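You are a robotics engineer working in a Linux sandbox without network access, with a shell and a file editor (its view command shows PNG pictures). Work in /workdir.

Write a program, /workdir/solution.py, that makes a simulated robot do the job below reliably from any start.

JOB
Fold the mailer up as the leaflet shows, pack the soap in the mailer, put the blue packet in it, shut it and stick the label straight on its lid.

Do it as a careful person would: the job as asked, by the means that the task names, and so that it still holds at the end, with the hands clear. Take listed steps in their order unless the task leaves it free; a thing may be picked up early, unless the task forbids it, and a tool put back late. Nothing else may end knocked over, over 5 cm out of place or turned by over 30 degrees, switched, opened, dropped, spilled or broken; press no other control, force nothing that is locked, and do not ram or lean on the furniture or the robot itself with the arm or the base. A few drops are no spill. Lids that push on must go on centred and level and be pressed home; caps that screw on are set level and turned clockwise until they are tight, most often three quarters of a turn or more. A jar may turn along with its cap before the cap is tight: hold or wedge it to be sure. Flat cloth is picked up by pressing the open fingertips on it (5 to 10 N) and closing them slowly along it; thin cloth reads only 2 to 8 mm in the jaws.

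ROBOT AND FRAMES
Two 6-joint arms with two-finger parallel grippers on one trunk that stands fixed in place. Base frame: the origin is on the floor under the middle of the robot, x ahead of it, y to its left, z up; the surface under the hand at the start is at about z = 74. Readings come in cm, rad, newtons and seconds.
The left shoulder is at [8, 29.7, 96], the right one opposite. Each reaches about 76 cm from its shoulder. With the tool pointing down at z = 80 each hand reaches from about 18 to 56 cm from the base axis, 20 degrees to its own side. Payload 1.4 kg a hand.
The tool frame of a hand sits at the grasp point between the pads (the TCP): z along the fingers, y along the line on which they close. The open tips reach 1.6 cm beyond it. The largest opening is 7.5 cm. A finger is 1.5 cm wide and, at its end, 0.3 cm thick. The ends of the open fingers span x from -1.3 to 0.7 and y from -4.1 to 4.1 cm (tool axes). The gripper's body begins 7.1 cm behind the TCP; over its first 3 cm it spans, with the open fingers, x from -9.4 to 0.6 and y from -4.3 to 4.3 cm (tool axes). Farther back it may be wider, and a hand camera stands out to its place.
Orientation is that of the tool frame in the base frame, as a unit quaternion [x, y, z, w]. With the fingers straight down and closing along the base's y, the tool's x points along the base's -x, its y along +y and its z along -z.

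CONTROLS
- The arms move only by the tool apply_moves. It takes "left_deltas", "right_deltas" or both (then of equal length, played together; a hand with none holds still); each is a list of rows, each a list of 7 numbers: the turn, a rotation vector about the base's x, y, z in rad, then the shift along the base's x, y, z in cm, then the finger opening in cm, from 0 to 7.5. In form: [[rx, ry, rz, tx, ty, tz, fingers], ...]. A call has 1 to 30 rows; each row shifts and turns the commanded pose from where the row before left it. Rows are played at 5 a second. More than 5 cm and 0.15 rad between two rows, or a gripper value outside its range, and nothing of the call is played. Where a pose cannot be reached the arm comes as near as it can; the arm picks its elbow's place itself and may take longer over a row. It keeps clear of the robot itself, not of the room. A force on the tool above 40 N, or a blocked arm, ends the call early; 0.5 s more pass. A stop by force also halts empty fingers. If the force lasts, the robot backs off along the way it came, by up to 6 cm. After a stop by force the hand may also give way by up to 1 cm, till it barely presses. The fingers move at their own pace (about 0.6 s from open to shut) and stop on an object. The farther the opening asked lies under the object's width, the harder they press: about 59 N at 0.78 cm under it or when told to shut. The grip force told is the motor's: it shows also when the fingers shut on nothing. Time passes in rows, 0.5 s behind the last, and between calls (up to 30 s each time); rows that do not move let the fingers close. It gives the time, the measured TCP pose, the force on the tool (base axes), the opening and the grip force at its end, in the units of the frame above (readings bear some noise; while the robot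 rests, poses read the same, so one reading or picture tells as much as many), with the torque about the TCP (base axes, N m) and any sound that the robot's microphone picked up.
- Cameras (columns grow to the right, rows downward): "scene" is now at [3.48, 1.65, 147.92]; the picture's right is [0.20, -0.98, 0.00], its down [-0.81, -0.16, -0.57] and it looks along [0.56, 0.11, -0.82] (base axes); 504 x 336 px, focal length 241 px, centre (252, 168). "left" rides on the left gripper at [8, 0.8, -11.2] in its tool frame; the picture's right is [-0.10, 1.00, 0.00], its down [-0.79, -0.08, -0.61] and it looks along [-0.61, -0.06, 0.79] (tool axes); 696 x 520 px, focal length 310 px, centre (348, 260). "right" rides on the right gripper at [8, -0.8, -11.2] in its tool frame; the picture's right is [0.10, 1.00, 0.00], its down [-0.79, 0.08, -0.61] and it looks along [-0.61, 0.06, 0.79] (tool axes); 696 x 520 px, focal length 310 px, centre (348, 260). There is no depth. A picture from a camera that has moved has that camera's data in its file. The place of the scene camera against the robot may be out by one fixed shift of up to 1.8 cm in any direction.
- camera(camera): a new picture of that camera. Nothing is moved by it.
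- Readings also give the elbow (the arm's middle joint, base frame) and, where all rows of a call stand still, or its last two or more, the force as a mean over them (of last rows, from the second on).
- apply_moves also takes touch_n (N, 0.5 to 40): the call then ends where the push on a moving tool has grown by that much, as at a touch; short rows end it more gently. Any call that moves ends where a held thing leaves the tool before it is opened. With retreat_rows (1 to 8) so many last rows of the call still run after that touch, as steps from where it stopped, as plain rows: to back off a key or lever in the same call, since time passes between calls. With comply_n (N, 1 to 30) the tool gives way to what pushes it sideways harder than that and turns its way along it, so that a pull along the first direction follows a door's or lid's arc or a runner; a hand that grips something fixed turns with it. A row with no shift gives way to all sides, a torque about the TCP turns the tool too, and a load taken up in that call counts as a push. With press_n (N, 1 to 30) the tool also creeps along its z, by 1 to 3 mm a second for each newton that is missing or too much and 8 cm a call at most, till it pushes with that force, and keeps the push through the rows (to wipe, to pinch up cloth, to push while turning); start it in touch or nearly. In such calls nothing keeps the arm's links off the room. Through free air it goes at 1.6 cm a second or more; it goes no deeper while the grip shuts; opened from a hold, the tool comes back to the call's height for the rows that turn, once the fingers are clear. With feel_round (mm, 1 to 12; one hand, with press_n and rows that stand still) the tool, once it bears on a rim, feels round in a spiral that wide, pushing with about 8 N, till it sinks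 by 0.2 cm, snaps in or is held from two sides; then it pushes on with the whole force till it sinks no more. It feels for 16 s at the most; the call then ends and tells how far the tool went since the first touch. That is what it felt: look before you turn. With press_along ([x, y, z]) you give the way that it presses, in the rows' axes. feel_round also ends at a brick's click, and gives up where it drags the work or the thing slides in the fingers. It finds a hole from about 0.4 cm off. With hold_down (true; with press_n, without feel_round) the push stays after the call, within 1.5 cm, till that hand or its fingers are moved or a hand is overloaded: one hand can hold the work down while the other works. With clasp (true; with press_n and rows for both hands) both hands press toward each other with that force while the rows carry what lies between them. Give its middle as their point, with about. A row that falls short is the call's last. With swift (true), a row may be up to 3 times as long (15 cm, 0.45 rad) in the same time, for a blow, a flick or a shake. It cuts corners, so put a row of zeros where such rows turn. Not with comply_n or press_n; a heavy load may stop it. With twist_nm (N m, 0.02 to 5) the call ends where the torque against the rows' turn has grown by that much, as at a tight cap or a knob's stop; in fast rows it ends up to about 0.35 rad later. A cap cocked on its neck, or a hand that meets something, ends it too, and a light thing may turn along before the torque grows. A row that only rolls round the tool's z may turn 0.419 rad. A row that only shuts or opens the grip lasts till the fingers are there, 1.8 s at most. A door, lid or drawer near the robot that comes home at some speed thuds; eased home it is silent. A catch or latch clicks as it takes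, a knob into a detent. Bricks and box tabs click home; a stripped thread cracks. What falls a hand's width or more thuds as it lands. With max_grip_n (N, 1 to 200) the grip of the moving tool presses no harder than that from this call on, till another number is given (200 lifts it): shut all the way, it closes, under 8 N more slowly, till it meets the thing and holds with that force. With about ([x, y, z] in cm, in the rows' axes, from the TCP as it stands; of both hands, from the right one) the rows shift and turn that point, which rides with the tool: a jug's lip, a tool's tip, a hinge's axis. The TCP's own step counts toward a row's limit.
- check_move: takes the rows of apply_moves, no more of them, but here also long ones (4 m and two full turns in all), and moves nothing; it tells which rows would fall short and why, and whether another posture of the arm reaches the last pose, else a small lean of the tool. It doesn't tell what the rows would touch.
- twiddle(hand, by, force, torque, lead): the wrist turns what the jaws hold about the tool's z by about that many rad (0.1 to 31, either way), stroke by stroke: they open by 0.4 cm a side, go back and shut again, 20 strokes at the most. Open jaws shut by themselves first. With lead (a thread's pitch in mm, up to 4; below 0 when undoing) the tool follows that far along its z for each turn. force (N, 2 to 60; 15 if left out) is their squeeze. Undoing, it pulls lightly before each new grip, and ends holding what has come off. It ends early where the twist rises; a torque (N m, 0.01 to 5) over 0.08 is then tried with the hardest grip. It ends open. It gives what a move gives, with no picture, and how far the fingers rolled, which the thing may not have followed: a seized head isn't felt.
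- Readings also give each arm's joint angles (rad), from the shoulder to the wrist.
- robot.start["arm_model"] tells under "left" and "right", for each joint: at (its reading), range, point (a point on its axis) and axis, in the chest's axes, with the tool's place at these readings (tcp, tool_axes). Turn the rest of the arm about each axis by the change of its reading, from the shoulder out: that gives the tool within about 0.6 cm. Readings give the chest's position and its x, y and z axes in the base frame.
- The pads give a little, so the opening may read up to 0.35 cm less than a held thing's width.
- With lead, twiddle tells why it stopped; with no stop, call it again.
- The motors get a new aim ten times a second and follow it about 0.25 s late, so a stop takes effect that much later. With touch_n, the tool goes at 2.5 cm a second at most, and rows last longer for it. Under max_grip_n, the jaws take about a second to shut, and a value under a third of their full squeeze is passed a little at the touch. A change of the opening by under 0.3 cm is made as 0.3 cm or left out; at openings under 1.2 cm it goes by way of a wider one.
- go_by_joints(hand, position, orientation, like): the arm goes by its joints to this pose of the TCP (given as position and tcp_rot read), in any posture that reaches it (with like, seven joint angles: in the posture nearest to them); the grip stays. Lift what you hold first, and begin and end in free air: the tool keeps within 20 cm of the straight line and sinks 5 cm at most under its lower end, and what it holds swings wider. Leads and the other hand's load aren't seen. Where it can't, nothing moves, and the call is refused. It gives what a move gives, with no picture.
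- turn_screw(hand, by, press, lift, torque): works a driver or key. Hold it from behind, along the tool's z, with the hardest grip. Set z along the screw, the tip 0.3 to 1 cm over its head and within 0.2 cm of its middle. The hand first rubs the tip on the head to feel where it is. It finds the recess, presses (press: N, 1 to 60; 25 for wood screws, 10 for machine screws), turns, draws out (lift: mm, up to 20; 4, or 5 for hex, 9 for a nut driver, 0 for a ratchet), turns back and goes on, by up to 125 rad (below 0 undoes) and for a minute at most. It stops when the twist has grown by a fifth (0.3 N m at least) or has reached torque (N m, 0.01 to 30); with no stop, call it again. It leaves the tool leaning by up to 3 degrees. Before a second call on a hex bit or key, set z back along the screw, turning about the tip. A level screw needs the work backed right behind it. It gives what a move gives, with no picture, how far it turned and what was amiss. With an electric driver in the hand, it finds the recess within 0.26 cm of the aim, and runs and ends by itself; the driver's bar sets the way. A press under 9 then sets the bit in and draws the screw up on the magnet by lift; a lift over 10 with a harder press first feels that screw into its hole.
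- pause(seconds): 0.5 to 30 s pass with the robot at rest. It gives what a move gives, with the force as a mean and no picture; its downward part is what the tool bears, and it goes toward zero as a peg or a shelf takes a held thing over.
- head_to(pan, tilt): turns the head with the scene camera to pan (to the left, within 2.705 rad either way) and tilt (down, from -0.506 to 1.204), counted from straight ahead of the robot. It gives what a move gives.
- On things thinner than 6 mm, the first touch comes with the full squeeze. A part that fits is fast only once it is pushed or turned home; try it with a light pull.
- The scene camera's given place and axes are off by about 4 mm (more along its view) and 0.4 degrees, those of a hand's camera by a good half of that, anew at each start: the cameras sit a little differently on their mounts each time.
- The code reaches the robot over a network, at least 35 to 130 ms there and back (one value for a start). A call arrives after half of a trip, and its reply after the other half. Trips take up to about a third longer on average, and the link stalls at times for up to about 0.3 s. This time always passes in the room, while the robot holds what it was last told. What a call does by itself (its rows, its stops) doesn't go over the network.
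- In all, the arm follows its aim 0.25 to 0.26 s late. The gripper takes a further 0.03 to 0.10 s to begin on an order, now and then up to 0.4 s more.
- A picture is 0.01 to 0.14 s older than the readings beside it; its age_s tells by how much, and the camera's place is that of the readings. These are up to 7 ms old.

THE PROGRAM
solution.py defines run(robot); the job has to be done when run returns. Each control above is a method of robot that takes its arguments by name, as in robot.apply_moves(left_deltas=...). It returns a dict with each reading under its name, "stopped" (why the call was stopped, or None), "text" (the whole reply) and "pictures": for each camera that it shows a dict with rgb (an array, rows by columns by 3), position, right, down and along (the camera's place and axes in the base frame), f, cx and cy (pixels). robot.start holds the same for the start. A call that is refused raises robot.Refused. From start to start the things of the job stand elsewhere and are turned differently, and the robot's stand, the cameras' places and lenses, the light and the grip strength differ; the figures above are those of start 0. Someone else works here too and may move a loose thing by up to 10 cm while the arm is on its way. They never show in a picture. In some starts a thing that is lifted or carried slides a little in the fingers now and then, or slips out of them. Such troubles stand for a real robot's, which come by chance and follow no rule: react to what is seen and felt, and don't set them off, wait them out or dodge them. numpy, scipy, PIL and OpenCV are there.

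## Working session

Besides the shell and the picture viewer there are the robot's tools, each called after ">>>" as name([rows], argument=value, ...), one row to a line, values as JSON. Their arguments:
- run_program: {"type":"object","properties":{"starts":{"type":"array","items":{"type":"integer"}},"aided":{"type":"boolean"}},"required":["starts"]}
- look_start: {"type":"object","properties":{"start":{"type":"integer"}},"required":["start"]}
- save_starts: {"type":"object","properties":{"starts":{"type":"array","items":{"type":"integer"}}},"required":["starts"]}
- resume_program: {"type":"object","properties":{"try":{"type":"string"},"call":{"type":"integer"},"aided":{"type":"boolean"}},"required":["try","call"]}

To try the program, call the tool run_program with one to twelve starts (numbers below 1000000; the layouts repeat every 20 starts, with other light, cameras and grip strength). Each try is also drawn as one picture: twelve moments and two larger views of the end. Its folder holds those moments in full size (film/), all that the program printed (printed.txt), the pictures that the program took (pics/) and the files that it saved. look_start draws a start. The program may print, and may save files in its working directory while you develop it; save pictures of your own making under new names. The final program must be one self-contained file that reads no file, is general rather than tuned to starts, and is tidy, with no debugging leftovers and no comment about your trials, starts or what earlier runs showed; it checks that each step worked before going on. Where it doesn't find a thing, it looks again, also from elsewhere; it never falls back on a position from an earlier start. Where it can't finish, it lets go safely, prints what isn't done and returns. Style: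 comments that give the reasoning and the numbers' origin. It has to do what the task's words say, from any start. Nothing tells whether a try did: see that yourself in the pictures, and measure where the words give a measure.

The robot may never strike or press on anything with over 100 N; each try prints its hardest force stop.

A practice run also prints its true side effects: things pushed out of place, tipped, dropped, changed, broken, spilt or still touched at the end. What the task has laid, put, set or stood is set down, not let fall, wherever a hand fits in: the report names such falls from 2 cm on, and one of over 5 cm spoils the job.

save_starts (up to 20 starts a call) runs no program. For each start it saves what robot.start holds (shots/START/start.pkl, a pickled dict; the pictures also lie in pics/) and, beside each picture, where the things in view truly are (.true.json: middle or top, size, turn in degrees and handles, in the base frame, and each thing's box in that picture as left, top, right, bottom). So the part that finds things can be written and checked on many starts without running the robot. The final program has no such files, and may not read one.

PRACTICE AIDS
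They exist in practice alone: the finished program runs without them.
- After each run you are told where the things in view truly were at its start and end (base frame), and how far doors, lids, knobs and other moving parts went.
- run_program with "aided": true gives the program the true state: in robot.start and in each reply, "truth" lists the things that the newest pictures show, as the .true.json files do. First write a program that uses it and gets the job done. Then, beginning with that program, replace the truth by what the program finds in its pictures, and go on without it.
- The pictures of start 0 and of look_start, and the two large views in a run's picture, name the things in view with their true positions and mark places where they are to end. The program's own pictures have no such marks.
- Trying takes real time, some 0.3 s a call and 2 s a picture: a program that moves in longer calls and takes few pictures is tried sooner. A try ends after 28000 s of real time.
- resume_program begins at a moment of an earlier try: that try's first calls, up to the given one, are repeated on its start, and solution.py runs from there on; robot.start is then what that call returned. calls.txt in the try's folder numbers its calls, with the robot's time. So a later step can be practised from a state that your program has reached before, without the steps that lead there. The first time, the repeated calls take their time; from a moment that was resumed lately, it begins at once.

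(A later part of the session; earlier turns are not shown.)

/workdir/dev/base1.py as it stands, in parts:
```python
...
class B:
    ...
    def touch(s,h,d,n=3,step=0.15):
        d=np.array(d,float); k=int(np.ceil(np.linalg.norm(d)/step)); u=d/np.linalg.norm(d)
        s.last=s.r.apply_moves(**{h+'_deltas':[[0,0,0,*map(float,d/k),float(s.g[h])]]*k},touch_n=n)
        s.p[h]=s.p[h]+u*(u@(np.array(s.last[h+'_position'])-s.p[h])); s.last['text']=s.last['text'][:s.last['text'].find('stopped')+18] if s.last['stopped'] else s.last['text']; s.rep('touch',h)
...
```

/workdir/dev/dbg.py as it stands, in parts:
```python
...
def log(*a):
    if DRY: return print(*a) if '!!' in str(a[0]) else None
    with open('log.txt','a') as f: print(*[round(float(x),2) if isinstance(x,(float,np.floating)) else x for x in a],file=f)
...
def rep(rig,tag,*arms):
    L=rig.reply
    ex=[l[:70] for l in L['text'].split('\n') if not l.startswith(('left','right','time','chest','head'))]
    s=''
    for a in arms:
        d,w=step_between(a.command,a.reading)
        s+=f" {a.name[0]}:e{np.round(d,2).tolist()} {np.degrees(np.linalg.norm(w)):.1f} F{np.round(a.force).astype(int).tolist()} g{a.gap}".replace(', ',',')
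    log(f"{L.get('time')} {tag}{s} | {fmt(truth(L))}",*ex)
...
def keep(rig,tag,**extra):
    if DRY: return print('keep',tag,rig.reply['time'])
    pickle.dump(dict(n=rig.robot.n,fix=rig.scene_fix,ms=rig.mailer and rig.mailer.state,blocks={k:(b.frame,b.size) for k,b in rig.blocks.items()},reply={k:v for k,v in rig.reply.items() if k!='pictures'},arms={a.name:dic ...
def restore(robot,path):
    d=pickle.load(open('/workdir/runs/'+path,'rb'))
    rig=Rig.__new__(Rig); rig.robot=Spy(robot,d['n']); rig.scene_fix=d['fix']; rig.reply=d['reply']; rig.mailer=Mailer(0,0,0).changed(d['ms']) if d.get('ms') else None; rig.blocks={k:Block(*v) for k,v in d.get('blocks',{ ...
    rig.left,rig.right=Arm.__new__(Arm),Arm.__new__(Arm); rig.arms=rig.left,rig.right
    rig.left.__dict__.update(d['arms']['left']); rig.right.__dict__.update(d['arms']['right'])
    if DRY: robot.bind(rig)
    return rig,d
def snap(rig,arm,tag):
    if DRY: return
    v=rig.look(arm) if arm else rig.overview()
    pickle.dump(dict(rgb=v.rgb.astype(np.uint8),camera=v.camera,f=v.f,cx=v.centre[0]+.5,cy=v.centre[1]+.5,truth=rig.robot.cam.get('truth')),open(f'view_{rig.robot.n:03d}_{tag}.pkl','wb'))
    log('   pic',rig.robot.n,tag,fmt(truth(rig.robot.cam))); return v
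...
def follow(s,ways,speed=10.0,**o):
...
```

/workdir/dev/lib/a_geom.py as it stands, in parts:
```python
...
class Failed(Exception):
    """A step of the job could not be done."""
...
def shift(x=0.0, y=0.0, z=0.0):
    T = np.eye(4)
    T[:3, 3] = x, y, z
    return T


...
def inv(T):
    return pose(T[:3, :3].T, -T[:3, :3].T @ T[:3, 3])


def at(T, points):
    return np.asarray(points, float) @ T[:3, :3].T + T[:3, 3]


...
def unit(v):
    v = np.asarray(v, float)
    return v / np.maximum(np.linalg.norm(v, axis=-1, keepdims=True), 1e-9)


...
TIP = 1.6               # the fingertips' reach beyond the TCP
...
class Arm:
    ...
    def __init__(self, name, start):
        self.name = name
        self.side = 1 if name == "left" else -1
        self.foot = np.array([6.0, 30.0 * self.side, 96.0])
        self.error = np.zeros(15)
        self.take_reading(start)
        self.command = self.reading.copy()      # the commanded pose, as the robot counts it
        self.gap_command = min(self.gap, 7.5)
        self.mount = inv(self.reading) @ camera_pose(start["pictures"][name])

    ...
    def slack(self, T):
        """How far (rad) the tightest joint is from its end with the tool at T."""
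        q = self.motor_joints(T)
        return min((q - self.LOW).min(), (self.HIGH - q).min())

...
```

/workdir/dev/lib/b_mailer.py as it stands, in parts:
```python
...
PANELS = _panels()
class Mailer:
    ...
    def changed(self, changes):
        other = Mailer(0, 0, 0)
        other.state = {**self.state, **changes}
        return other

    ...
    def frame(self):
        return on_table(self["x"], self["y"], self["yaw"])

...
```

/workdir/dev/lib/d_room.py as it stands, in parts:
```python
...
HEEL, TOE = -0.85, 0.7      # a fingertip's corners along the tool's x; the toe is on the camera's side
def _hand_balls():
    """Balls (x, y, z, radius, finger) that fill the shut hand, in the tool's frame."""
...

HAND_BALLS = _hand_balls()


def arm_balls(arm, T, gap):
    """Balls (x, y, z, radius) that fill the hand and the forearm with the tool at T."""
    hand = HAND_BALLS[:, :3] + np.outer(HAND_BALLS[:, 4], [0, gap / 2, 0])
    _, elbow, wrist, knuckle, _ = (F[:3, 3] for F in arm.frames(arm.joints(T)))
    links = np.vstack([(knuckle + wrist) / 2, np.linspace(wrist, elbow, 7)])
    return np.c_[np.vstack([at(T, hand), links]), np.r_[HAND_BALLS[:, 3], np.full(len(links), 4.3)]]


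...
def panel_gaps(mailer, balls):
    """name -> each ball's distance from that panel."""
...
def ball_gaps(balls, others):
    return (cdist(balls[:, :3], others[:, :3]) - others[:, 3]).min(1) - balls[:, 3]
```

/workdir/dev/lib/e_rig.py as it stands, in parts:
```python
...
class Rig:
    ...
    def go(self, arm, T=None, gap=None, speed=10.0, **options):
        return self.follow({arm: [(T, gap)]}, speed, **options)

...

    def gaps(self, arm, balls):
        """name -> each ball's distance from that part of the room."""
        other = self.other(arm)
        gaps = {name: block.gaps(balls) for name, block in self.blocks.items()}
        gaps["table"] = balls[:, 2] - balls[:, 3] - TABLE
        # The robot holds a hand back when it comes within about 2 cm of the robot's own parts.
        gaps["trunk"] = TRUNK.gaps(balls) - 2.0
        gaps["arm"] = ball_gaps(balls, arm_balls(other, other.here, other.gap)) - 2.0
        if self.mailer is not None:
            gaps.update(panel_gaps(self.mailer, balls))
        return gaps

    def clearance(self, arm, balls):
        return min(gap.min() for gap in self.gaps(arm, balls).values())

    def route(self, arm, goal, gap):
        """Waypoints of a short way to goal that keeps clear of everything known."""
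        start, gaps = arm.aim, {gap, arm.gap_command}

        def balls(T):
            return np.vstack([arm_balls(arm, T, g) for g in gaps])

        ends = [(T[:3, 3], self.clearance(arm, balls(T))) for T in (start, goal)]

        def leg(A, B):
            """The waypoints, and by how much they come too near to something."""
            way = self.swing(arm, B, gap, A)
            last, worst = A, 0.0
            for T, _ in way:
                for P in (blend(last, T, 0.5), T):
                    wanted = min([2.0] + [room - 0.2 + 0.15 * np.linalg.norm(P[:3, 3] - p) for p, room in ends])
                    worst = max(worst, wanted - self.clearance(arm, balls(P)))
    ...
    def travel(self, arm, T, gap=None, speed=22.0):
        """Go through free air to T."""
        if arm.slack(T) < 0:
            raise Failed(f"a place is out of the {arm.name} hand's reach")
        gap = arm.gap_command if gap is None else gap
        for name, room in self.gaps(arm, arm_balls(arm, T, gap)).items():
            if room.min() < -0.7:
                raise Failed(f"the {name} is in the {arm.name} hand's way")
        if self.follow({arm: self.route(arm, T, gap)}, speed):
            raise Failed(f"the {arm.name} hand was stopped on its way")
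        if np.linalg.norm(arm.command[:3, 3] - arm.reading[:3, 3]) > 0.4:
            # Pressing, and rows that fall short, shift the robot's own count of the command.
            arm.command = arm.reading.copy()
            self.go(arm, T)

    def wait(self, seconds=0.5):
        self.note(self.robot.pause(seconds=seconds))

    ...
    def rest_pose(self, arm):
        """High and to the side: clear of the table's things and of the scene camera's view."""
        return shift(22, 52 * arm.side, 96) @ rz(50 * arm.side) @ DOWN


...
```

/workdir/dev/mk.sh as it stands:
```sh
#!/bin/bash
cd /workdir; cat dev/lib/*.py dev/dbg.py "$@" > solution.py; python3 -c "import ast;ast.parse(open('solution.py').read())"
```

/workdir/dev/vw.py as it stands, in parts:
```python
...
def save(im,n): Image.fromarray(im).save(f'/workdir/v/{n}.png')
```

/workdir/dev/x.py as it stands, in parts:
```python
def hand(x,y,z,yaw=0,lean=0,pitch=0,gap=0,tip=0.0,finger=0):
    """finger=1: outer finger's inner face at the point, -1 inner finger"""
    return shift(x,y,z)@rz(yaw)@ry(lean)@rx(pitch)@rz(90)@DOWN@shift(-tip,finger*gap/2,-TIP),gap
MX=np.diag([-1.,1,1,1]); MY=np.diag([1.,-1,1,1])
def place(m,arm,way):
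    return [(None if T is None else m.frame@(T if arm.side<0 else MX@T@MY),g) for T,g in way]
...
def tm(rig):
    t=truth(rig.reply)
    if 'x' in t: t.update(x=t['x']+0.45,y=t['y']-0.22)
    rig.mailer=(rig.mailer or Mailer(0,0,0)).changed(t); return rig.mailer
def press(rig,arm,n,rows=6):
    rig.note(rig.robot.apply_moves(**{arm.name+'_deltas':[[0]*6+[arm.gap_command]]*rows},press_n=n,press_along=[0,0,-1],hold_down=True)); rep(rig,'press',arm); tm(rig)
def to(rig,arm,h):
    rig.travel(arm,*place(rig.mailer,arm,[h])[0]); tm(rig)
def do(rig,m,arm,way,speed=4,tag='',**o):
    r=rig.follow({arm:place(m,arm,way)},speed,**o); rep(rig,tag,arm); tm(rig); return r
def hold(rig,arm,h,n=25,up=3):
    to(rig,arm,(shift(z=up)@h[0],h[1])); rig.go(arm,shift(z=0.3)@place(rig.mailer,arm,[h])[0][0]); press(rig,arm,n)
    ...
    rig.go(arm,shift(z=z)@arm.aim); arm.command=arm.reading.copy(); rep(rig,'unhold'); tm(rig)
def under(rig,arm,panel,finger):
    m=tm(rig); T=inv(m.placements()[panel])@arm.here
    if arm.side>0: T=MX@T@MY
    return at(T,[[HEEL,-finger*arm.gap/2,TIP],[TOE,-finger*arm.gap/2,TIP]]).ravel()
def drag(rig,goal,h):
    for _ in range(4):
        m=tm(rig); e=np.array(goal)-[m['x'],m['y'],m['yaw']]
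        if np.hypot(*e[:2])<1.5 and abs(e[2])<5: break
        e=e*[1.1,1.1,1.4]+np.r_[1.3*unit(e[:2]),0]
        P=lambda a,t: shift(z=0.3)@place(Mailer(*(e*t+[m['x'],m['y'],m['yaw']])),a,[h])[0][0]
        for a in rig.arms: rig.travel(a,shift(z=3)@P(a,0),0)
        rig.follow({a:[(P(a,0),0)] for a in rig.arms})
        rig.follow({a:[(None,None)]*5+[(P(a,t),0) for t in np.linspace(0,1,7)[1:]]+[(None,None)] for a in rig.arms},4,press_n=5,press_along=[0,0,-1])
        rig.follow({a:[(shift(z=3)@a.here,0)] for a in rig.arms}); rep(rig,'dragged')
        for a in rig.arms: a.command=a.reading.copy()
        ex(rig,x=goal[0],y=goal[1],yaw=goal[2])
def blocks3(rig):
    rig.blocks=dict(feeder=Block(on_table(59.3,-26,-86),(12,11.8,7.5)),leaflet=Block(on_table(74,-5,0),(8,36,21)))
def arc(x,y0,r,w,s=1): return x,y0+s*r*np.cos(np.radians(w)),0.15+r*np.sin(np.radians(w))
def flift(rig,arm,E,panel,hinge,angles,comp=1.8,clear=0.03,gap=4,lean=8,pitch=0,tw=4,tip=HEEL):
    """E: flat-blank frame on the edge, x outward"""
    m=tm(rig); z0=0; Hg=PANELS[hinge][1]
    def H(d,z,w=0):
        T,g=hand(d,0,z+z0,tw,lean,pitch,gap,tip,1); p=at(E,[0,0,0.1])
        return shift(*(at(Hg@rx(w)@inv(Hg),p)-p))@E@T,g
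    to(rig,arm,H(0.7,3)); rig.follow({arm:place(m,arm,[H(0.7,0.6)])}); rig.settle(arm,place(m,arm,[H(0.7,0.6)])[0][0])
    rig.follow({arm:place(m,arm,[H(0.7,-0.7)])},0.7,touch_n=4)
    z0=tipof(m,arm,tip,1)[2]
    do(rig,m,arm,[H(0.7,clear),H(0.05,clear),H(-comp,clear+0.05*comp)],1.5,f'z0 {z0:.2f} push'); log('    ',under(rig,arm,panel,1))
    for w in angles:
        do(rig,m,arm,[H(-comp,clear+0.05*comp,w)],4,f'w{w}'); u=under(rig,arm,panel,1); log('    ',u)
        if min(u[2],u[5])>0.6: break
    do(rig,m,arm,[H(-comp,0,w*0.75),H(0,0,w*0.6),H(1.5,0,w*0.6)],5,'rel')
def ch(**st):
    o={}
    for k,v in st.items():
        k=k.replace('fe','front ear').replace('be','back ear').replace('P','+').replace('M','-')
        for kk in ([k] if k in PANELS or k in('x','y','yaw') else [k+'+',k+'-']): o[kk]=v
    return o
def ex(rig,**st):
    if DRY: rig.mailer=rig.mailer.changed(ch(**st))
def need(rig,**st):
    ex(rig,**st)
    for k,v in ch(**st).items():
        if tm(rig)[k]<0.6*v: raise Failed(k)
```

```bash
cd /workdir; python3 - <<'EOF'
p='/workdir/dev/lib/e_rig.py'; s=open(p).read()
s=s.replace('''    def gaps(self, arm, balls):
        """name -> each ball's distance from that part of the room."""
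        other = self.other(arm)
''','''    def gaps(self, arm, balls, mailer=None, others=None):
        """name -> each ball's distance from that part of the room.

        mailer and others (the other arm's balls) stand in for how these are now.
        """
        other, mailer = self.other(arm), mailer or self.mailer
        if others is None:
            others = arm_balls(other, other.here, other.gap)
''').replace("ball_gaps(balls, arm_balls(other, other.here, other.gap)) - 2.0","ball_gaps(balls, others) - 2.0").replace('''        if self.mailer is not None:
            gaps.update(panel_gaps(self.mailer, balls))
        return gaps
''','''        if mailer is not None:
            gaps.update(panel_gaps(mailer, balls))
        return gaps

    def choose(self, arm, options, mailers=(), beside=()):
        """The way, out of (cost, way) options, that best keeps its distance and stays in reach.

        mailers are the mailer's states along the way (or, for one pose, while the hand stays
        there), and beside is the other arm's way. The fingertips are meant to touch.
        """
        other = self.other(arm)
        others = np.vstack([arm_balls(other, T, gap) for T, gap in beside or [(self.rest_pose(other), 0)]])
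        mailers = list(mailers) or [self.mailer]
        best, chosen = -np.inf, None
        for cost, way in sorted(options, key=lambda option: option[0]):
            room = min([2.0] + [10 * arm.slack(T) - 0.8 for T, _ in way])
            for k in range(max(len(way), len(mailers))):
                if room - cost <= best:
                    break
                balls = arm_balls(arm, *way[min(k, len(way) - 1)])
                for name, gap in self.gaps(arm, balls, mailers[min(k, len(mailers) - 1)], others).items():
                    room = min(room, (gap + TOUCHING if name in PANELS or name == "table" else gap).min())
            if room - cost > best and room > -0.6:
                best, chosen = room - cost, way
        if chosen is None:
            raise Failed(f"no room for the {arm.name} hand")
        return chosen
''')
s=s.replace('''        for name, room in self.gaps(arm, arm_balls(arm, T, gap)).items():
            if room.min() < -0.7:
                raise Failed(f"the {name} is in the {arm.name} hand's way")
        if self.follow({arm: self.route(arm, T, gap)}, speed):
''','''        try:
            way = self.route(arm, T, gap)
        except Failed:
            other = self.other(arm)
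            if other.busy:
                raise
            self.follow({other: self.route(other, self.rest_pose(other), other.gap_command)}, speed)
            way = self.route(arm, T, gap)
        if self.follow({arm: way}, speed):
''').replace('''        ends = [(T[:3, 3], self.clearance(arm, balls(T))) for T in (start, goal)]
''','''        for name, room in self.gaps(arm, arm_balls(arm, goal, gap)).items():
            if room.min() < -0.7:
                raise Failed(f"the {name} is in the {arm.name} hand's way")
        ends = [(T[:3, 3], self.clearance(arm, balls(T))) for T in (start, goal)]
''')
open(p,'w').write(s)
p='/workdir/dev/lib/d_room.py'; s=open(p).read()
s=s.replace('''HAND_BALLS = _hand_balls()
''','''HAND_BALLS = _hand_balls()
# How much of the usual 2 cm margin each ball is let off, as the fingers taper toward the work.
TOUCHING = np.r_[np.clip(2.2 - 0.25 * (TIP - HAND_BALLS[:, 2]), 0, 2), np.zeros(8)]
''')
open(p,'w').write(s)
p='/workdir/dev/lib/a_geom.py'; s=open(p).read()
s=s.replace("        self.error = np.zeros(15)\n","        self.error = np.zeros(15)\n        self.busy = False                       # whether it holds something\n")
open(p,'w').write(s)
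p='/workdir/dev/dbg.py'; s=open(p).read()
s=s.replace("    rig.left.__dict__.update","    rig.left.busy=rig.right.busy=False\n    rig.left.__dict__.update")
open(p,'w').write(s)
p='/workdir/dev/x.py'; s=open(p).read()
a=s.index("def hold("); b=s.index("def under(")
s=s[:a]+'''def pressing(m,points,gap=0,yaws=range(-180,180,15),tilts=((0,12),(7,12),(-7,12),(0,19),(0,6))):
    return [(0.04*np.hypot(lean,pitch-12)+0.15*k,[(m.frame@hand(x,y,.3,yaw,lean,pitch,gap,TOE)[0],gap)]) for k,(x,y) in enumerate(points) for yaw in yaws for lean,pitch in tilts if not(gap and lean)]
def hold(rig,arm,points,beside=(),states=(),gap=0,n=25,up=3):
    (T,_),=rig.choose(arm,pressing(rig.mailer,[(-arm.side*x,y) for x,y in points],gap),[rig.mailer.changed(ch(**s)) for s in states],beside)
    rig.travel(arm,shift(z=up)@T,gap); rig.go(arm,shift(z=0.3)@T,speed=6); press(rig,arm,n); arm.busy=True
def unhold(rig,arm,z=3):
    rig.go(arm,shift(z=z)@arm.aim); arm.command=arm.reading.copy(); arm.busy=False; rep(rig,'unhold'); tm(rig)
'''+s[b:]
a=s.index("def drag("); b=s.index("def blocks3")
s=s[:a]+'''def drag(rig,goal,p):
    for _ in range(4):
        m=tm(rig); e=np.array(goal)-[m['x'],m['y'],m['yaw']]
        if np.hypot(*e[:2])<1.5 and abs(e[2])<5: break
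        e=e*[1.1,1.1,1+3/p[0]]+np.r_[1.0*unit(e[:2]),0]
        ms=[m.changed(dict(zip(('x','y','yaw'),e*t+[m['x'],m['y'],m['yaw']]))) for t in np.linspace(0,1,5)]
        W={}
        for a in rig.arms: W[a]=rig.choose(a,[(c,[(k.frame@inv(m.frame)@w[0][0],0) for k in ms]) for c,w in pressing(m,[(-a.side*p[0],p[1])])],ms,W.get(rig.left,()))
        for a in rig.arms: rig.travel(a,shift(z=3)@W[a][0][0],0); a.busy=True
        rig.follow({a:[(shift(z=.3)@W[a][0][0],0)] for a in rig.arms})
        rig.follow({a:[(None,None)]*5+[(shift(z=.3)@T,0) for T,_ in W[a][1:]]+[(None,None)] for a in rig.arms},4,press_n=5,press_along=[0,0,-1])
        rig.follow({a:[(shift(z=3)@a.here,0)] for a in rig.arms}); rep(rig,'dragged')
        for a in rig.arms: a.command=a.reading.copy(); a.busy=False
        ex(rig,x=goal[0],y=goal[1],yaw=goal[2])
'''+s[b:]
s=s.replace("def flift(rig,arm,E,panel,hinge,angles,","def flift(rig,arm,E,panel,hinge,angles,holder=None,").replace("    to(rig,arm,H(0.7,3));","    to(rig,arm,H(0.7,3))\n    if not rig.other(arm).busy: holder(place(m,arm,[H(0,0,w) for w in (0,*angles)]))\n   ")
open(p,'w').write(s)
EOF
cat > dev/e.py <<'EOF'
def run(robot):
    rig,d=restore(robot,'021_start3/keep_drag.pkl'); L,R=rig.arms; m=tm(rig); blocks3(rig)
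    for a in rig.arms: unhold(rig,a)
    drag(rig,(33.5,5,-60),(9.5,5))
    for _ in range(3):
        flift(rig,L,shift(7.72,22.9),'tuck','back',(10,25,38),lambda w:hold(rig,R,[(3,0.5),(5,0)],w,[dict(back=30)],7,30)); ex(rig,back=12)
        if tm(rig)['back']>8: break
    need(rig,back=12); m=tm(rig); b=m['back']
    unhold(rig,R,6); to(rig,R,hand(7.5,-11.5,9,90,-20,15,7,TOE,-1)); rep(rig,'free')
    (T,_),=rig.choose(L,pressing(m,[(-4,17)]),[m.changed(dict(back=0))])
    rig.travel(L,shift(z=5)@T,0); rig.go(L,shift(z=.3)@T,speed=6); rep(rig,'rock'); L.busy=True; m=tm(rig); snap(rig,R,'a')
    m=m.changed(dict(zip('xy',at(m.frame,[0,-5.15*(1-np.cos(np.radians(b))),0]))))
    do(rig,m,R,[hand(7.5,-11,2,90,-24,15,7,TOE,-1),hand(7.5,-10.5,.8,90,-26,15,7,TOE,-1),hand(7.5,-9,.8,90,-28,15,7,TOE,-1)],6,'under'); R.busy=True
    unhold(rig,L,6)
    A=lambda w: hand(*arc(7.5,-5.15,np.interp(w,[15,60],[3.9,4.3]),w,-1),90,np.interp(w,[30,90],[-26,-8]),np.interp(w,[15,90],[15,24]),np.interp(w,[30,90,130],[7,4,2]),TOE,-1)
    hold(rig,L,[(2,1),(4,1),(6,1),(7.5,3)],place(m,R,[A(w) for w in(15,60,100,148)]),up=5); m=tm(rig)
    for w in(25,45,65,90,115,135,142,148):
        do(rig,m,R,[A(w-8),A(w)],4,f'w{w}')
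    rig.wait(20); snap(rig,L,'a')
    do(rig,m,R,[A(w) for w in range(140,60,-10)]+[(shift(z=4)@A(70)[0],4)],6,'rel'); R.busy=False; need(rig,front=80); unhold(rig,L,7); keep(rig,'front')
    B=lambda w,x=5.5: hand(*arc(x,5.15,15.6,w),0,np.interp(w,[30,130],[48,8]),np.interp(w,[30,80],[15,0]),0,TOE)
    to(rig,L,hand(11,21.5,4,0,48,15,0,TOE)); hold(rig,R,[(17.5,0),(18.5,-2)],place(m,L,[B(w) for w in(60,90,120,148)]),[dict(back=w) for w in range(60,141,10)],2.5); m=tm(rig)
    do(rig,m,L,[hand(9.5,22,.8,0,48,15,0,TOE),hand(6,22,1,0,48,15,0,TOE)],6,'in')
    for w in(20,40,60,90,120,140,148):
        do(rig,m,L,[B(w-9),B(w)],7,f'w{w}')
    rig.wait(20); snap(rig,None,'a')
    do(rig,m,L,[B(w) for w in range(140,60,-10)],8,'rel'); need(rig,back=80); unhold(rig,R); snap(rig,None,'a'); rig.wait(); tm(rig); keep(rig,'back')
    drag(rig,(37,5,-90),(18,0)); snap(rig,None,'a'); rig.wait(); tm(rig); keep(rig,'walls')
EOF
time dev/dry
```

```text
keep front 99
keep back 152
keep walls 173
real	0m5.169s
user	0m4.922s
sys	0m0.172s
```

```bash
cd /workdir
dev/mk.sh dev/x.py dev/e.py; cp dev/e.py dev/e_walls.py
```

```text
(no output)
```

>>> resume_program(try="021_start3", call=76, aided=true)

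```text
start 3: the program crashed; ended at 225 s after 39 calls; force stops 0; side effects: pk box is still touched; picture: runs/028_start3/film.png
truly, at the start (base frame, cm): mailer middle [37.1, 0.1, 74.1], turned -84.0 degrees; soap middle [57.1, 25.3, 74.9], turned -99.0 degrees; mailer inside top [37.5, 0.1, 74.3], turned -84.0 degrees; blue packet middle [35.8, 36.7, 74.8], turned -66.0 degrees; label middle [54.3, -26.1, 81.5], turned -86.0 degrees; mailer right front ear middle [30.6, -11.9, 74.1], turned to -0.0 degrees (shut 90.0, open 0.0); mailer right outer wall middle [38.3, -11.8, 74.1], turned to -0.0 degrees (shut 90.0, open 0.0); mailer front wall middle [29.3, -0.7, 74.1], turned to 0.0 degrees (shut 90.0, open 0.0); mailer right wall top middle [38.7, -14.8, 74.1], turned to -0.0 degrees (shut 90.0, open 0.0); mailer right inner wall middle [39.0, -17.7, 74.1], turned to 0.0 degrees (shut 90.0, open 0.0); mailer right back ear middle [45.9, -10.2, 74.1], turned to 0.0 degrees (shut 90.0, open 0.0); mailer left inner wall middle [35.2, 17.9, 74.1], turned to -0.0 degrees (shut 90.0, open 0.0); mailer back wall middle [44.8, 0.9, 74.1], turned to -0.0 degrees (shut 90.0, open 0.0); mailer left wall top middle [35.5, 15.0, 74.1], turned to -0.0 degrees (shut 90.0, open 0.0); mailer left outer wall middle [35.8, 12.0, 74.1], turned to -0.0 degrees (shut 90.0, open 0.0); mailer left front ear middle [28.3, 10.4, 74.1], turned to -0.0 degrees (shut 90.0, open 0.0)
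truly, at the end (base frame, cm): mailer middle [32.5, 4.9, 74.1], turned -63.0 degrees; soap middle [57.1, 25.3, 74.9], turned -99.0 degrees; mailer inside top [32.9, 5.1, 74.3], turned -63.0 degrees; blue packet middle [35.8, 36.7, 74.8], turned -66.0 degrees; mailer back wall middle [39.5, 8.4, 74.4], turned to 5.3 degrees (shut 90.0, open 0.0); mailer right outer wall middle [37.9, -5.8, 74.2], turned to 0.0 degrees (shut 90.0, open 0.0); mailer front wall middle [25.6, 1.4, 74.2], turned to 0.0 degrees (shut 90.0, open 0.0); mailer left lid wing middle [41.8, 20.9, 75.0], turned to 0.0 degrees (shut 90.0, open 0.0); mailer right back ear middle [44.4, -1.7, 74.4], turned to 0.0 degrees (shut 90.0, open 0.0); mailer tuck flap middle [52.8, 15.1, 75.5], turned to 0.7 degrees (shut 90.0, open 0.0); mailer right front ear middle [30.7, -8.6, 74.2], turned to 0.0 degrees (shut 90.0, open 0.0); mailer right wall top middle [39.2, -8.5, 74.2], turned to 0.0 degrees (shut 90.0, open 0.0); mailer lid middle [46.3, 11.8, 75.0], turned to -1.3 degrees (shut 90.0, open 0.0); mailer right inner wall middle [40.5, -11.1, 74.2], turned to 0.0 degrees (shut 90.0, open 0.0); mailer left back ear middle [34.3, 18.4, 74.4], turned to 0.0 degrees (shut 90.0, open 0.0); mailer left outer wall middle [27.1, 15.6, 74.2], turned to 0.0 degrees (shut 90.0, open 0.0)
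truly, parts that move: mailer right front ear turns from 90 (shut) to 0 (open) degrees: -0 at the start, -0 to -0 on the way, 0 at the end; mailer right outer wall turns from 90 (shut) to 0 (open) degrees: -0 at the start, -0 to -0 on the way, 0 at the end; mailer front wall turns from 90 (shut) to 0 (open) degrees: 0 at the start, 0 to 0 on the way, 0 at the end; mailer right wall top turns from 90 (shut) to 0 (open) degrees: -0 at the start, -0 to -0 on the way, 0 at the end; mailer right inner wall turns from 90 (shut) to 0 (open) degrees: 0 at the start, 0 to 0 on the way, 0 at the end; mailer right back ear turns from 90 (shut) to 0 (open) degrees: 0 at the start, 0 to 0 on the way, 0 at the end; mailer left inner wall turns from 90 (shut) to 0 (open) degrees: -0 at the start, -0 to -0 on the way, -0 at the end; mailer back wall turns from 90 (shut) to 0 (open) degrees: -0 at the start, -0 to 27.7 on the way, 5.3 at the end
Traceback (most recent call last):
  File "solution.py", line 1002, in run
    need(rig,back=12); m=tm(rig); b=m['back']
    ~~~~^^^^^^^^^^^^^
  File "solution.py", line 994, in need
    if tm(rig)[k]<0.6*v: raise Failed(k)
                         ^^^^^^^^^^^^^^^
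<run_path>.Failed: back
```

```bash
cd /workdir; dev/lg
```

```text
runs/028_start3
150.7 unhold | x=29.3 y=3.9 yaw=-72.7
151.7 unhold | x=29.3 y=3.9 yaw=-72.7
165.0 dragged | x=32.4 y=4.9 yaw=-63.0
179.0 press r:e[-0.18,-0.2,-0.55] 0.6 F[-2,-4,29] g7.01 | x=32.4 y=4.9 yaw=-62.9
186.0 z0 -0.02 push l:e[-0.82,1.34,-0.23] 4.0 F[-3,5,1] g4.04 | x=32.4 y=4.9 yaw=-62.9
     [ 7.56 22.79  0.    7.69 21.25  0.02]
187.4 w10 l:e[-0.72,1.4,-0.53] 3.9 F[0,4,-1] g4.03 | x=32.4 y=4.9 yaw=-62.9 back=6 lid=4
     [ 7.58 22.85  0.1   7.71 21.33  0.37]
189.3 w25 l:e[-0.63,1.36,-0.59] 4.3 F[0,4,-1] g4.03 | x=32.4 y=4.9 yaw=-62.9 back=15 lid=12 tuck=1
     [ 7.54 22.87  0.1   7.67 21.5   0.82]
191.1 w38 l:e[-0.5,1.39,-0.59] 4.5 F[1,4,-3] g4.04 | x=32.4 y=4.9 yaw=-63.0 back=28 lid=12 tuck=1
     [ 7.53 22.9   0.09  7.66 21.73  1.1 ]
193.6 rel l:e[-0.12,0.11,-0.3] 0.9 F[1,0,0] g4.0 | x=32.5 y=4.9 yaw=-63.0 back=5 lid=-1 tuck=1
203.7 z0 0.01 push l:e[-0.76,1.32,-0.21] 3.4 F[-2,5,0] g4.02 | x=32.5 y=4.9 yaw=-63.1 back=2 lid=-3 tuck=1
     [ 7.58 22.77 -0.09  7.69 21.23 -0.07]
205.1 w10 l:e[-0.68,1.33,-0.43] 3.6 F[1,3,-2] g4.03 | x=32.5 y=4.9 yaw=-63.1 back=9 tuck=1
     [ 7.57 22.82 -0.01  7.69 21.3   0.27]
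207.0 w25 l:e[-0.16,0.24,-0.31] 0.8 F[0,0,0] g4.0 | x=32.5 y=4.9 yaw=-63.1 back=6 tuck=1
     [ 6.28 21.91  5.58  6.39 20.38  5.77]
209.2 rel l:e[-0.09,0.04,-0.27] 0.5 F[0,0,-1] g4.0 | x=32.5 y=4.9 yaw=-63.1 back=6 tuck=1
217.1 z0 -0.01 push l:e[-0.79,1.26,-0.2] 3.6 F[-3,5,0] g4.03 | x=32.5 y=4.9 yaw=-63.2 back=2 lid=-3 tuck=1
     [ 7.55 22.75 -0.08  7.66 21.21 -0.07]
218.5 w10 l:e[-0.71,1.28,-0.47] 3.7 F[-2,4,0] g4.04 | x=32.5 y=4.9 yaw=-63.2 back=9 tuck=1
     [ 7.57 22.76 -0.    7.69 21.24  0.27]
220.4 w25 l:e[-0.66,1.29,-0.49] 4.0 F[-1,4,-2] g4.04 | x=32.5 y=4.9 yaw=-63.2 back=20 lid=6 tuck=1
     [ 7.56 22.77  0.02  7.67 21.39  0.72]
222.2 w38 l:e[0.13,-0.0,-0.24] 0.4 F[3,0,0] g4.0 | x=32.5 y=4.9 yaw=-63.2 back=5 lid=-1 tuck=1
     [ 5.93 20.11  9.69  6.04 18.56  9.81]
224.7 rel l:e[-0.16,-0.17,-0.09] 0.4 F[3,0,0] g4.0 | x=32.5 y=4.9 yaw=-63.2 back=5 lid=-1 tuck=1
  File "solution.py", line 1002, in run
    need(rig,back=12); m=tm(rig); b=m['back']
    ~~~~^^^^^^^^^^^^^
  File "solution.py", line 994, in need
    if tm(rig)[k]<0.6*v: raise Failed(k)
                         ^^^^^^^^^^^^^^^
<run_path>.Failed: back
```

```bash
cd /workdir; python3 - <<'EOF'
p='/workdir/dev/x.py'; s=open(p).read()
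s=s.replace('''    def H(d,z,w=0):
        T,g=hand(d,0,z+z0,tw,lean,pitch,gap,tip,1);''','''    def H(d,z,w=0,lean=lean,pitch=pitch,tip=tip,tw=tw):
        T,g=hand(d,0,z+z0,tw,lean,pitch,gap,tip,1);''')
s=s.replace("5,'rel')\n","5,'rel')\n    return H\n")
s=s.replace("comp=1.8,clear=0.03,gap=4","comp=1.8,clear=0.03,gap=5")
open(p,'w').write(s)
p='/workdir/dev/e.py'; s=open(p).read()
s=s.replace("        flift(rig,L,shift(7.72,22.9),'tuck','back',(10,25,38),","        H=flift(rig,L,shift(7.72,22.9),'tuck','back',(10,25,34),").replace("[(3,0.5),(5,0)],w,[dict(back=30)],7,30)); ex(rig,back=12)","""[(3,0.5),(5,0)],w,[dict(back=55)],7,30)); ex(rig,back=15)
        U=lambda d,z,w=0: H(d,z,w,35,12+0.4*w,TOE,0)
        do(rig,m,L,[U(1.5,1),U(1,.15),U(-2,.15)],6,'in'); log(under(rig,L,'tuck',1))
        do(rig,m,L,[U(-2,.15,w) for w in range(10,55,11)],7,'up'); log(under(rig,L,'tuck',1))
        do(rig,m,L,[U(-2,.15,w) for w in (43,32,21,13)]+[U(1.5,0,13),U(3,0,22)],6,'down')""").replace("    for _ in range(3):\n","    for _ in range(3):\n        m=tm(rig)\n")
open(p,'w').write(s)
EOF
dev/dry
```

```text
keep front 111
keep back 164
keep walls 185
```

>>> resume_program(try="021_start3", call=76, aided=true)

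```text
start 3: the program crashed; ended at 266 s after 45 calls; force stops 0; side effects: pk box is still touched; picture: runs/029_start3/film.png
truly, at the start (base frame, cm): mailer middle [37.1, 0.1, 74.1], turned -84.0 degrees; soap middle [57.1, 25.3, 74.9], turned -99.0 degrees; mailer inside top [37.5, 0.1, 74.3], turned -84.0 degrees; blue packet middle [35.8, 36.7, 74.8], turned -66.0 degrees; label middle [54.3, -26.1, 81.5], turned -86.0 degrees; mailer right front ear middle [30.6, -11.9, 74.1], turned to -0.0 degrees (shut 90.0, open 0.0); mailer right outer wall middle [38.3, -11.8, 74.1], turned to -0.0 degrees (shut 90.0, open 0.0); mailer front wall middle [29.3, -0.7, 74.1], turned to 0.0 degrees (shut 90.0, open 0.0); mailer right wall top middle [38.7, -14.8, 74.1], turned to -0.0 degrees (shut 90.0, open 0.0); mailer right inner wall middle [39.0, -17.7, 74.1], turned to 0.0 degrees (shut 90.0, open 0.0); mailer right back ear middle [45.9, -10.2, 74.1], turned to 0.0 degrees (shut 90.0, open 0.0); mailer left inner wall middle [35.2, 17.9, 74.1], turned to -0.0 degrees (shut 90.0, open 0.0); mailer back wall middle [44.8, 0.9, 74.1], turned to -0.0 degrees (shut 90.0, open 0.0); mailer left wall top middle [35.5, 15.0, 74.1], turned to -0.0 degrees (shut 90.0, open 0.0); mailer left outer wall middle [35.8, 12.0, 74.1], turned to -0.0 degrees (shut 90.0, open 0.0); mailer left front ear middle [28.3, 10.4, 74.1], turned to -0.0 degrees (shut 90.0, open 0.0)
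truly, at the end (base frame, cm): mailer middle [33.4, 4.9, 74.1], turned -59.0 degrees; soap middle [57.1, 25.3, 74.9], turned -99.0 degrees; mailer inside top [33.7, 5.1, 74.3], turned -59.0 degrees; blue packet middle [35.8, 36.7, 74.8], turned -66.0 degrees; label middle [54.3, -26.1, 81.5], turned -86.0 degrees; mailer left back ear middle [34.1, 18.4, 75.0], turned to 0.0 degrees (shut 90.0, open 0.0); mailer left outer wall middle [27.2, 15.1, 74.2], turned to 0.9 degrees (shut 90.0, open 0.0); mailer back wall middle [40.0, 8.8, 75.0], turned to 18.9 degrees (shut 90.0, open 0.0); mailer left wall top middle [25.7, 17.7, 74.2], turned to 0.3 degrees (shut 90.0, open 0.0); mailer right front ear middle [32.6, -8.7, 74.2], turned to 0.0 degrees (shut 90.0, open 0.0); mailer left inner wall middle [24.2, 20.2, 74.3], turned to -0.0 degrees (shut 90.0, open 0.0); mailer left lid wing middle [41.0, 21.2, 77.5], turned to 0.0 degrees (shut 90.0, open 0.0); mailer right outer wall middle [39.6, -5.4, 74.2], turned to 0.0 degrees (shut 90.0, open 0.0); mailer left front ear middle [21.1, 10.5, 74.2], turned to 0.0 degrees (shut 90.0, open 0.0); mailer front wall middle [26.7, 0.9, 74.2], turned to 0.5 degrees (shut 90.0, open 0.0); mailer right wall top middle [41.1, -8.0, 74.2], turned to -0.0 degrees (shut 90.0, open 0.0)
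truly, parts that move: mailer right front ear turns from 90 (shut) to 0 (open) degrees: -0 at the start, -0 to -0 on the way, 0 at the end; mailer right outer wall turns from 90 (shut) to 0 (open) degrees: -0 at the start, -0 to -0 on the way, 0 at the end; mailer front wall turns from 90 (shut) to 0 (open) degrees: 0 at the start, 0 to 0.6 on the way, 0.5 at the end; mailer right wall top turns from 90 (shut) to 0 (open) degrees: -0 at the start, -0 to -0 on the way, -0 at the end; mailer right inner wall turns from 90 (shut) to 0 (open) degrees: 0 at the start, 0 to 0 on the way, -0 at the end; mailer right back ear turns from 90 (shut) to 0 (open) degrees: 0 at the start, 0 to 0 on the way, 0 at the end; mailer left inner wall turns from 90 (shut) to 0 (open) degrees: -0 at the start, -0 to -0 on the way, -0 at the end; mailer back wall turns from 90 (shut) to 0 (open) degrees: -0 at the start, -0 to 55.4 on the way, 18.9 at the end
Traceback (most recent call last):
  File "solution.py", line 1020, in run
    do(rig,m,R,[A(w) for w in range(140,60,-10)]+[(shift(z=4)@A(70)[0],4)],6,'rel'); R.busy=False; need(rig,front=80); unhold(rig,L,7); keep(rig,'front')
                                                                                                   ~~~~^^^^^^^^^^^^^^
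  File "solution.py", line 995, in need
    if tm(rig)[k]<0.6*v: raise Failed(k)
                         ^^^^^^^^^^^^^^^
<run_path>.Failed: front
```

```bash
cd /workdir; dev/lg | tail -n +8 | sed 's/x=[-0-9.]* y=[-0-9.]* //'
```

```text
188.3 w10 l:e[-0.64,1.35,-0.5] 4.3 F[-1,4,-1] g5.01 | yaw=-62.6 back=6 lid=4
     [ 7.52 22.94  0.17  7.65 21.42  0.43]
190.3 w25 l:e[-0.57,1.36,-0.51] 4.3 F[3,3,-1] g5.0 | yaw=-62.7 back=15 lid=12 tuck=1
     [ 7.54 22.98  0.13  7.66 21.61  0.85]
191.8 w34 l:e[-0.51,1.39,-0.54] 4.3 F[1,4,0] g5.01 | yaw=-62.8 back=24 lid=12 tuck=1
     [ 7.58 22.95  0.11  7.7  21.72  1.04]
194.0 rel l:e[-0.05,-0.07,-0.14] 0.5 F[1,0,0] g4.97 | yaw=-62.9 back=4 lid=-1 tuck=1
197.3 in l:e[-0.25,0.58,-0.17] 1.9 F[-3,5,5] g4.98 | yaw=-63.0 back=6 lid=-1 tuck=1
[ 6.81 24.24 -1.64  6.62 22.7  -1.74]
201.0 up l:e[-0.67,0.66,-1.13] 3.8 F[-2,4,-4] g5.07 | yaw=-63.1 back=55 lid=6 tuck=-16
[ 7.42 23.59 -1.64  6.98 22.16 -1.25]
205.3 down l:e[0.03,-0.12,0.03] 0.3 F[1,0,0] g4.97 | yaw=-63.0 back=18 tuck=-5
206.7 unhold | yaw=-63.0 back=18 tuck=-5
212.8 free | yaw=-63.1 back=18 tuck=-5
219.5 rock | yaw=-63.0 back=18 tilt=17 tuck=-5 z=1.6
   pic 105 a yaw=-63.0 back=18 tilt=17 tuck=-5 z=1.6
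222.3 under r:e[0.09,-0.16,0.24] 0.9 F[0,1,1] g7.01 | yaw=-63.0 back=18 tilt=17 tuck=-5 z=1.6
223.8 unhold | yaw=-63.0 back=18 tilt=17 tuck=-5 z=1.6
231.0 press l:e[0.07,0.19,-0.46] 0.5 F[-2,1,26] g0.0 | yaw=-59.0 back=19 front=1 side-=1
232.5 w25 r:e[0.15,-0.15,0.16] 0.4 F[0,1,-1] g7.01 | yaw=-59.0 back=19 front=1 side-=1
233.9 w45 r:e[0.22,-0.1,0.2] 0.6 F[0,0,1] g6.21 | yaw=-59.0 back=19 front=1 side-=1
235.4 w65 r:e[0.21,-0.15,0.2] 0.6 F[0,0,0] g5.21 | yaw=-59.0 back=19 front=1 side-=1
237.1 w90 r:e[0.12,-0.16,0.32] 0.5 F[-1,-1,0] g4.01 | yaw=-59.0 back=19 front=1 side-=1
238.3 w115 r:e[0.14,-0.09,0.2] 0.6 F[-1,0,0] g2.71 | yaw=-59.0 back=19 front=1 side-=1
239.9 w135 r:e[0.05,-0.21,0.2] 0.7 F[-2,0,0] g2.01 | yaw=-59.0 back=19 front=1 side-=1
240.9 w142 r:e[-0.06,-0.19,0.22] 0.7 F[-1,0,1] g2.01 | yaw=-59.0 back=19 front=1 side-=1
242.0 w148 r:e[0.11,-0.1,0.27] 0.6 F[-2,-2,0] g2.01 | yaw=-59.0 back=19 front=1 side-=1
   pic 120 a yaw=-59.1 back=19 side-=1
265.9 rel r:e[0.16,-0.09,0.1] 0.7 F[0,-1,0] g4.01 | yaw=-59.1 back=19 side-=1
  File "solution.py", line 1020, in run
    do(rig,m,R,[A(w) for w in range(140,60,-10)]+[(shift(z=4)@A(70)[0],4)],6,'rel'); R.busy=False; need(rig,front=80); unhold(rig,L,7); keep(rig,'front')
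                                                                                                   ~~~~^^^^^^^^^^^^^^
  File "solution.py", line 995, in need
    if tm(rig)[k]<0.6*v: raise Failed(k)
                         ^^^^^^^^^^^^^^^
<run_path>.Failed: front
```

```bash
cd /workdir; ls runs/029_start3/film runs/029_start3/pics; python3 - <<'EOF'
from PIL import Image
import glob
f=sorted(glob.glob('/workdir/runs/029_start3/film/*.png'))
W=Image.new('RGB',(1392,520+336))
for i,p in enumerate(sorted(glob.glob('/workdir/runs/029_start3/pics/*.png'))[-2:]): W.paste(Image.open(p).rotate(180),(696*i,0))
for i,p in enumerate([p for p in f if 215<int(p[-8:-5])<245][:3]): W.paste(Image.open(p).resize((464,336)),(464*i,520))
W.save('/workdir/v/a.png')
EOF
```

```text
runs/029_start3/film:
00_148s.png
01_159s.png
02_172s.png
03_172s.png
04_182s.png
05_192s.png
06_205s.png
07_218s.png
08_231s.png
09_231s.png
10_263s.png
11_266s.png

runs/029_start3/pics:
135_right.json
135_right.png
152_left.json
152_left.png
```

View /workdir/v/a.png

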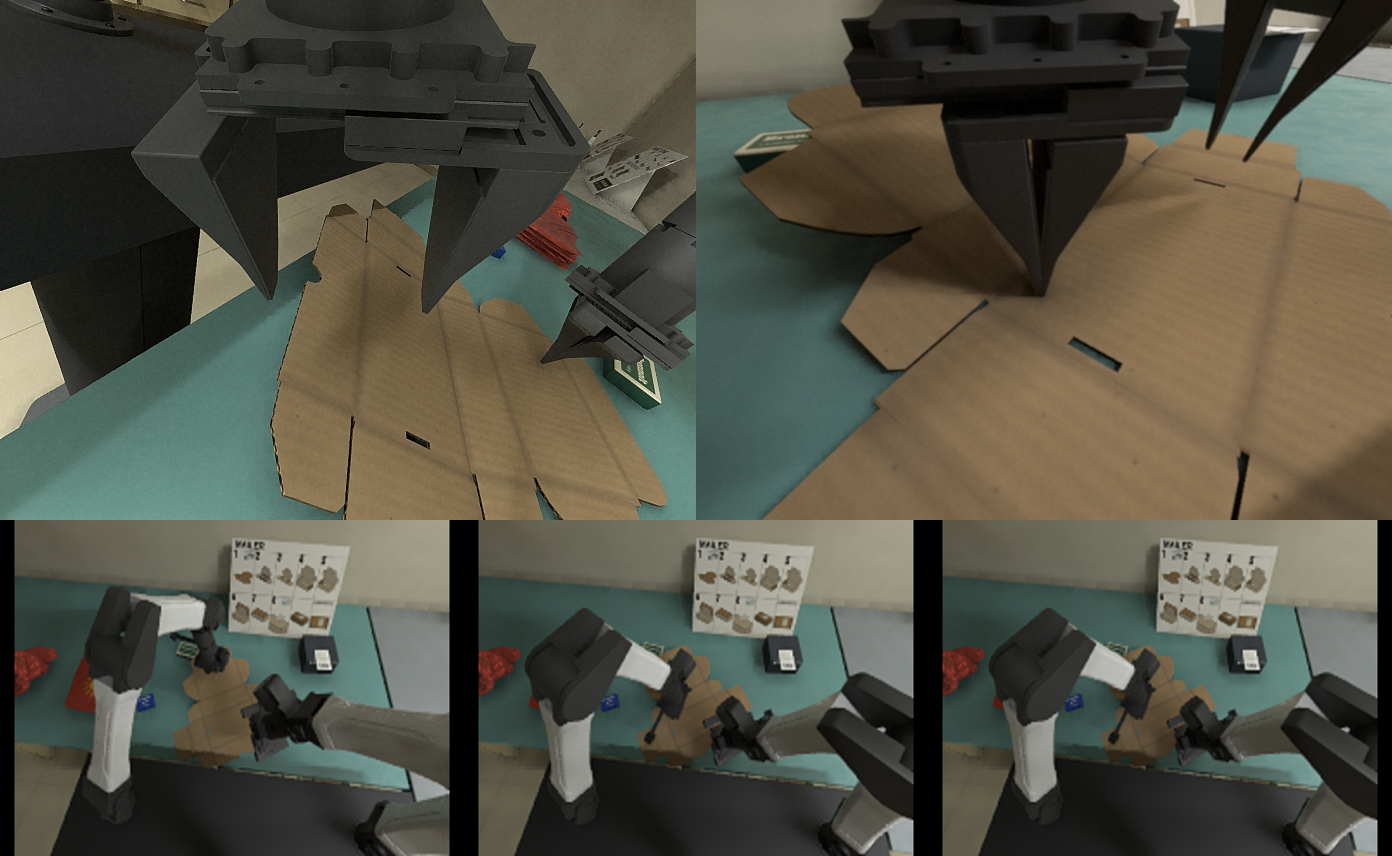

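```bash
cd /workdir
cat runs/020_start3/log.txt | sed 's/x=[-0-9.]* y=[-0-9.]* yaw=[-0-9.]* //; s/:e\[[^]]*\]//' | grep -v '^ *\[' | cut -c1-100 | tail -62
```

```text
130.3 hold l 0.7 F[-5,4,23] g7.02 | inner+=-1 rim+=4 side+=34
   pic 66 a inner+=-1 rim+=4 side+=34
131.6 45 r 0.4 F[3,-4,2] g0.27 | inner+=-1 rim+=4 side+=43
137.1 off r 0.3 F[0,0,-1] g0.0 | inner+=1 rim+=12 side+=18
141.3 under r 0.4 F[-2,-1,0] g0.0 | inner+=4 rim+=17 side+=28
145.5 fold60 r 0.9 F[1,-2,0] g0.0 | inner+=2 rim+=13 side+=52
150.1 rel | inner+=2 rim+=12 side+=25
170.8 +20 | inner+=2 rim+=12 side+=25
177.8 fold90 r 0.9 F[-1,-1,-1] g0.0 | inner+=2 rim+=12 side+=82
183.0 rel | inner+=2 rim+=12 side+=41
203.7 +20 | inner+=2 rim+=12 side+=41
210.7 fold90 r 0.8 F[-2,-1,0] g0.0 | inner+=2 rim+=12 side+=82
216.0 rel | inner+=2 rim+=12 side+=44
236.6 +20 | inner+=2 rim+=12 side+=44
263.2 fold90 r 0.9 F[0,-2,0] g0.0 | inner+=2 rim+=12 side+=83
268.4 rel | inner+=2 rim+=12 side+=47
289.1 +20 | inner+=2 rim+=12 side+=47
296.9 fold120 r 0.6 F[0,-1,0] g0.0 | inner+=2 rim+=12 side+=113
303.1 rel | inner+=2 rim+=12 side+=59
323.8 +20 | inner+=2 rim+=12 side+=59
332.0 fold150 r 0.9 F[0,-1,5] g0.0 | inner+=2 rim+=12 side+=140
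338.4 rel | inner+=2 rim+=12 side+=75
359.1 +20 | inner+=2 rim+=12 side+=75
386.8 fold150 r 1.2 F[0,-2,5] g0.0 | inner+=2 rim+=12 side+=140
393.3 rel | inner+=2 rim+=12 side+=83
413.9 +20 | inner+=2 rim+=12 side+=83
423.0 fold170 r 2.7 F[2,-4,24] g0.0 | inner+=2 rim+=12 side+=142
431.1 rel | rim+=12 side+=84
451.8 +20 | rim+=12 side+=84
   pic 111 a inner+=2 rim+=12 side+=84
```

```bash
cd /workdir; python3 - <<'EOF'
p='/workdir/dev/x.py'; s=open(p).read()
s=s.replace("tip=0.0,finger=0):","tip=0.0,finger=0,up=0):").replace("finger*gap/2,-TIP),gap","finger*gap/2,up-TIP),gap")
s=s.replace("tip=tip,tw=tw):","tip=tip,tw=tw,up=0):").replace("gap,tip,1); p=","gap,tip,1,up); p=")
open(p,'w').write(s)
p='/workdir/dev/e.py'; s=open(p).read()
s=s.replace("H(d,z,w,35,12+0.4*w,TOE,0)","H(d+1,z+1.09,w,42,12+0.4*w,TOE,0,1.5)").replace("U(-2,","U(-1.3,")
a=s.index("    unhold(rig,R,6)"); b=s.index("    B=lambda")
s=s[:a]+'''    unhold(rig,R,6); keep(rig,'lid')
    def G(d,gap): T,g=hand(*arc(4.5,5.15,15.55,b,-1),90,-28,15,gap,0,-1,d); return shift(y=-.3)@T,g
    to(rig,R,G(-3,5))
    (T,_),=rig.choose(L,pressing(m,[(-4,17)]),[m.changed(dict(back=0))])
    rig.travel(L,shift(z=6)@T,0); rig.go(L,shift(z=.3)@T,speed=6); rep(rig,'rock'); L.busy=True; snap(rig,R,'a')
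    do(rig,m,R,[G(2.9,4.5),G(2.9,3.5)],6,'under'); R.busy=True
    unhold(rig,L,9); rig.travel(L,*place(m,L,[hand(20,12,10,0,20,15)])[0])
    do(rig,m,R,[G(2.9,2.5),G(2.9,1.5),G(2.9,0)]+[(None,0)]*3,4,'pinch',max_grip_n=25); snap(rig,R,'a')
    A=lambda w,g=0,r=2.3: hand(*arc(4.5,-5.15,r,w,-1),90,w-90,15,g)
    m=m.changed(dict(zip('xy',at(m.frame,[0,G(2.9,0)[0][1,3]-A(62)[0][1,3],0]))))
    for w in(62,90,115,135,145,150):
        do(rig,m,R,[A(w)],6,f'w{w}'); log(under(rig,R,'front',0))
    rig.wait(20); snap(rig,L,'a')
    do(rig,m,R,[A(w) for w in (130,110,88)],6,'back'); do(rig,m,R,[A(88,3),(None,None),(None,None),A(88,3,8)],6,'rel'); R.busy=False; need(rig,front=80); keep(rig,'front'); m=tm(rig)
'''+s[b:]
s=s.replace("[hand(9.5,22,.8,0,48,15,0,TOE),hand(6,22,1,0,48,15,0,TOE)]","[hand(9.5,22,.8,0,48,15,0,TOE),hand(6.5,22,1,0,48,15,0,TOE)]").replace("for w in(20,40,60,90","for w in(25,40,60,90")
open(p,'w').write(s)
EOF
dev/dry
```

```text
Traceback (most recent call last):
  File "/workdir/solution.py", line 713, in travel
    way = self.route(arm, T, gap)
  File "/workdir/solution.py", line 666, in route
    raise Failed(f"the {name} is in the {arm.name} hand's way")
solution.Failed: the trunk is in the right hand's way
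During handling of the above exception, another exception occurred:
Traceback (most recent call last):
  File "<string>", line 2, in <module>
    import solution as s; s.DRY=True; s.run(s.Fake())
  File "/workdir/solution.py", line 1011, in run
    to(rig,R,G(-3,5))
  File "/workdir/solution.py", line 936, in to
    rig.travel(arm,*place(rig.mailer,arm,[h])[0]); tm(rig)
  File "/workdir/solution.py", line 719, in travel
    way = self.route(arm, T, gap)
  File "/workdir/solution.py", line 666, in route
    raise Failed(f"the {name} is in the {arm.name} hand's way")
solution.Failed: the trunk is in the right hand's way
keep lid 53
```

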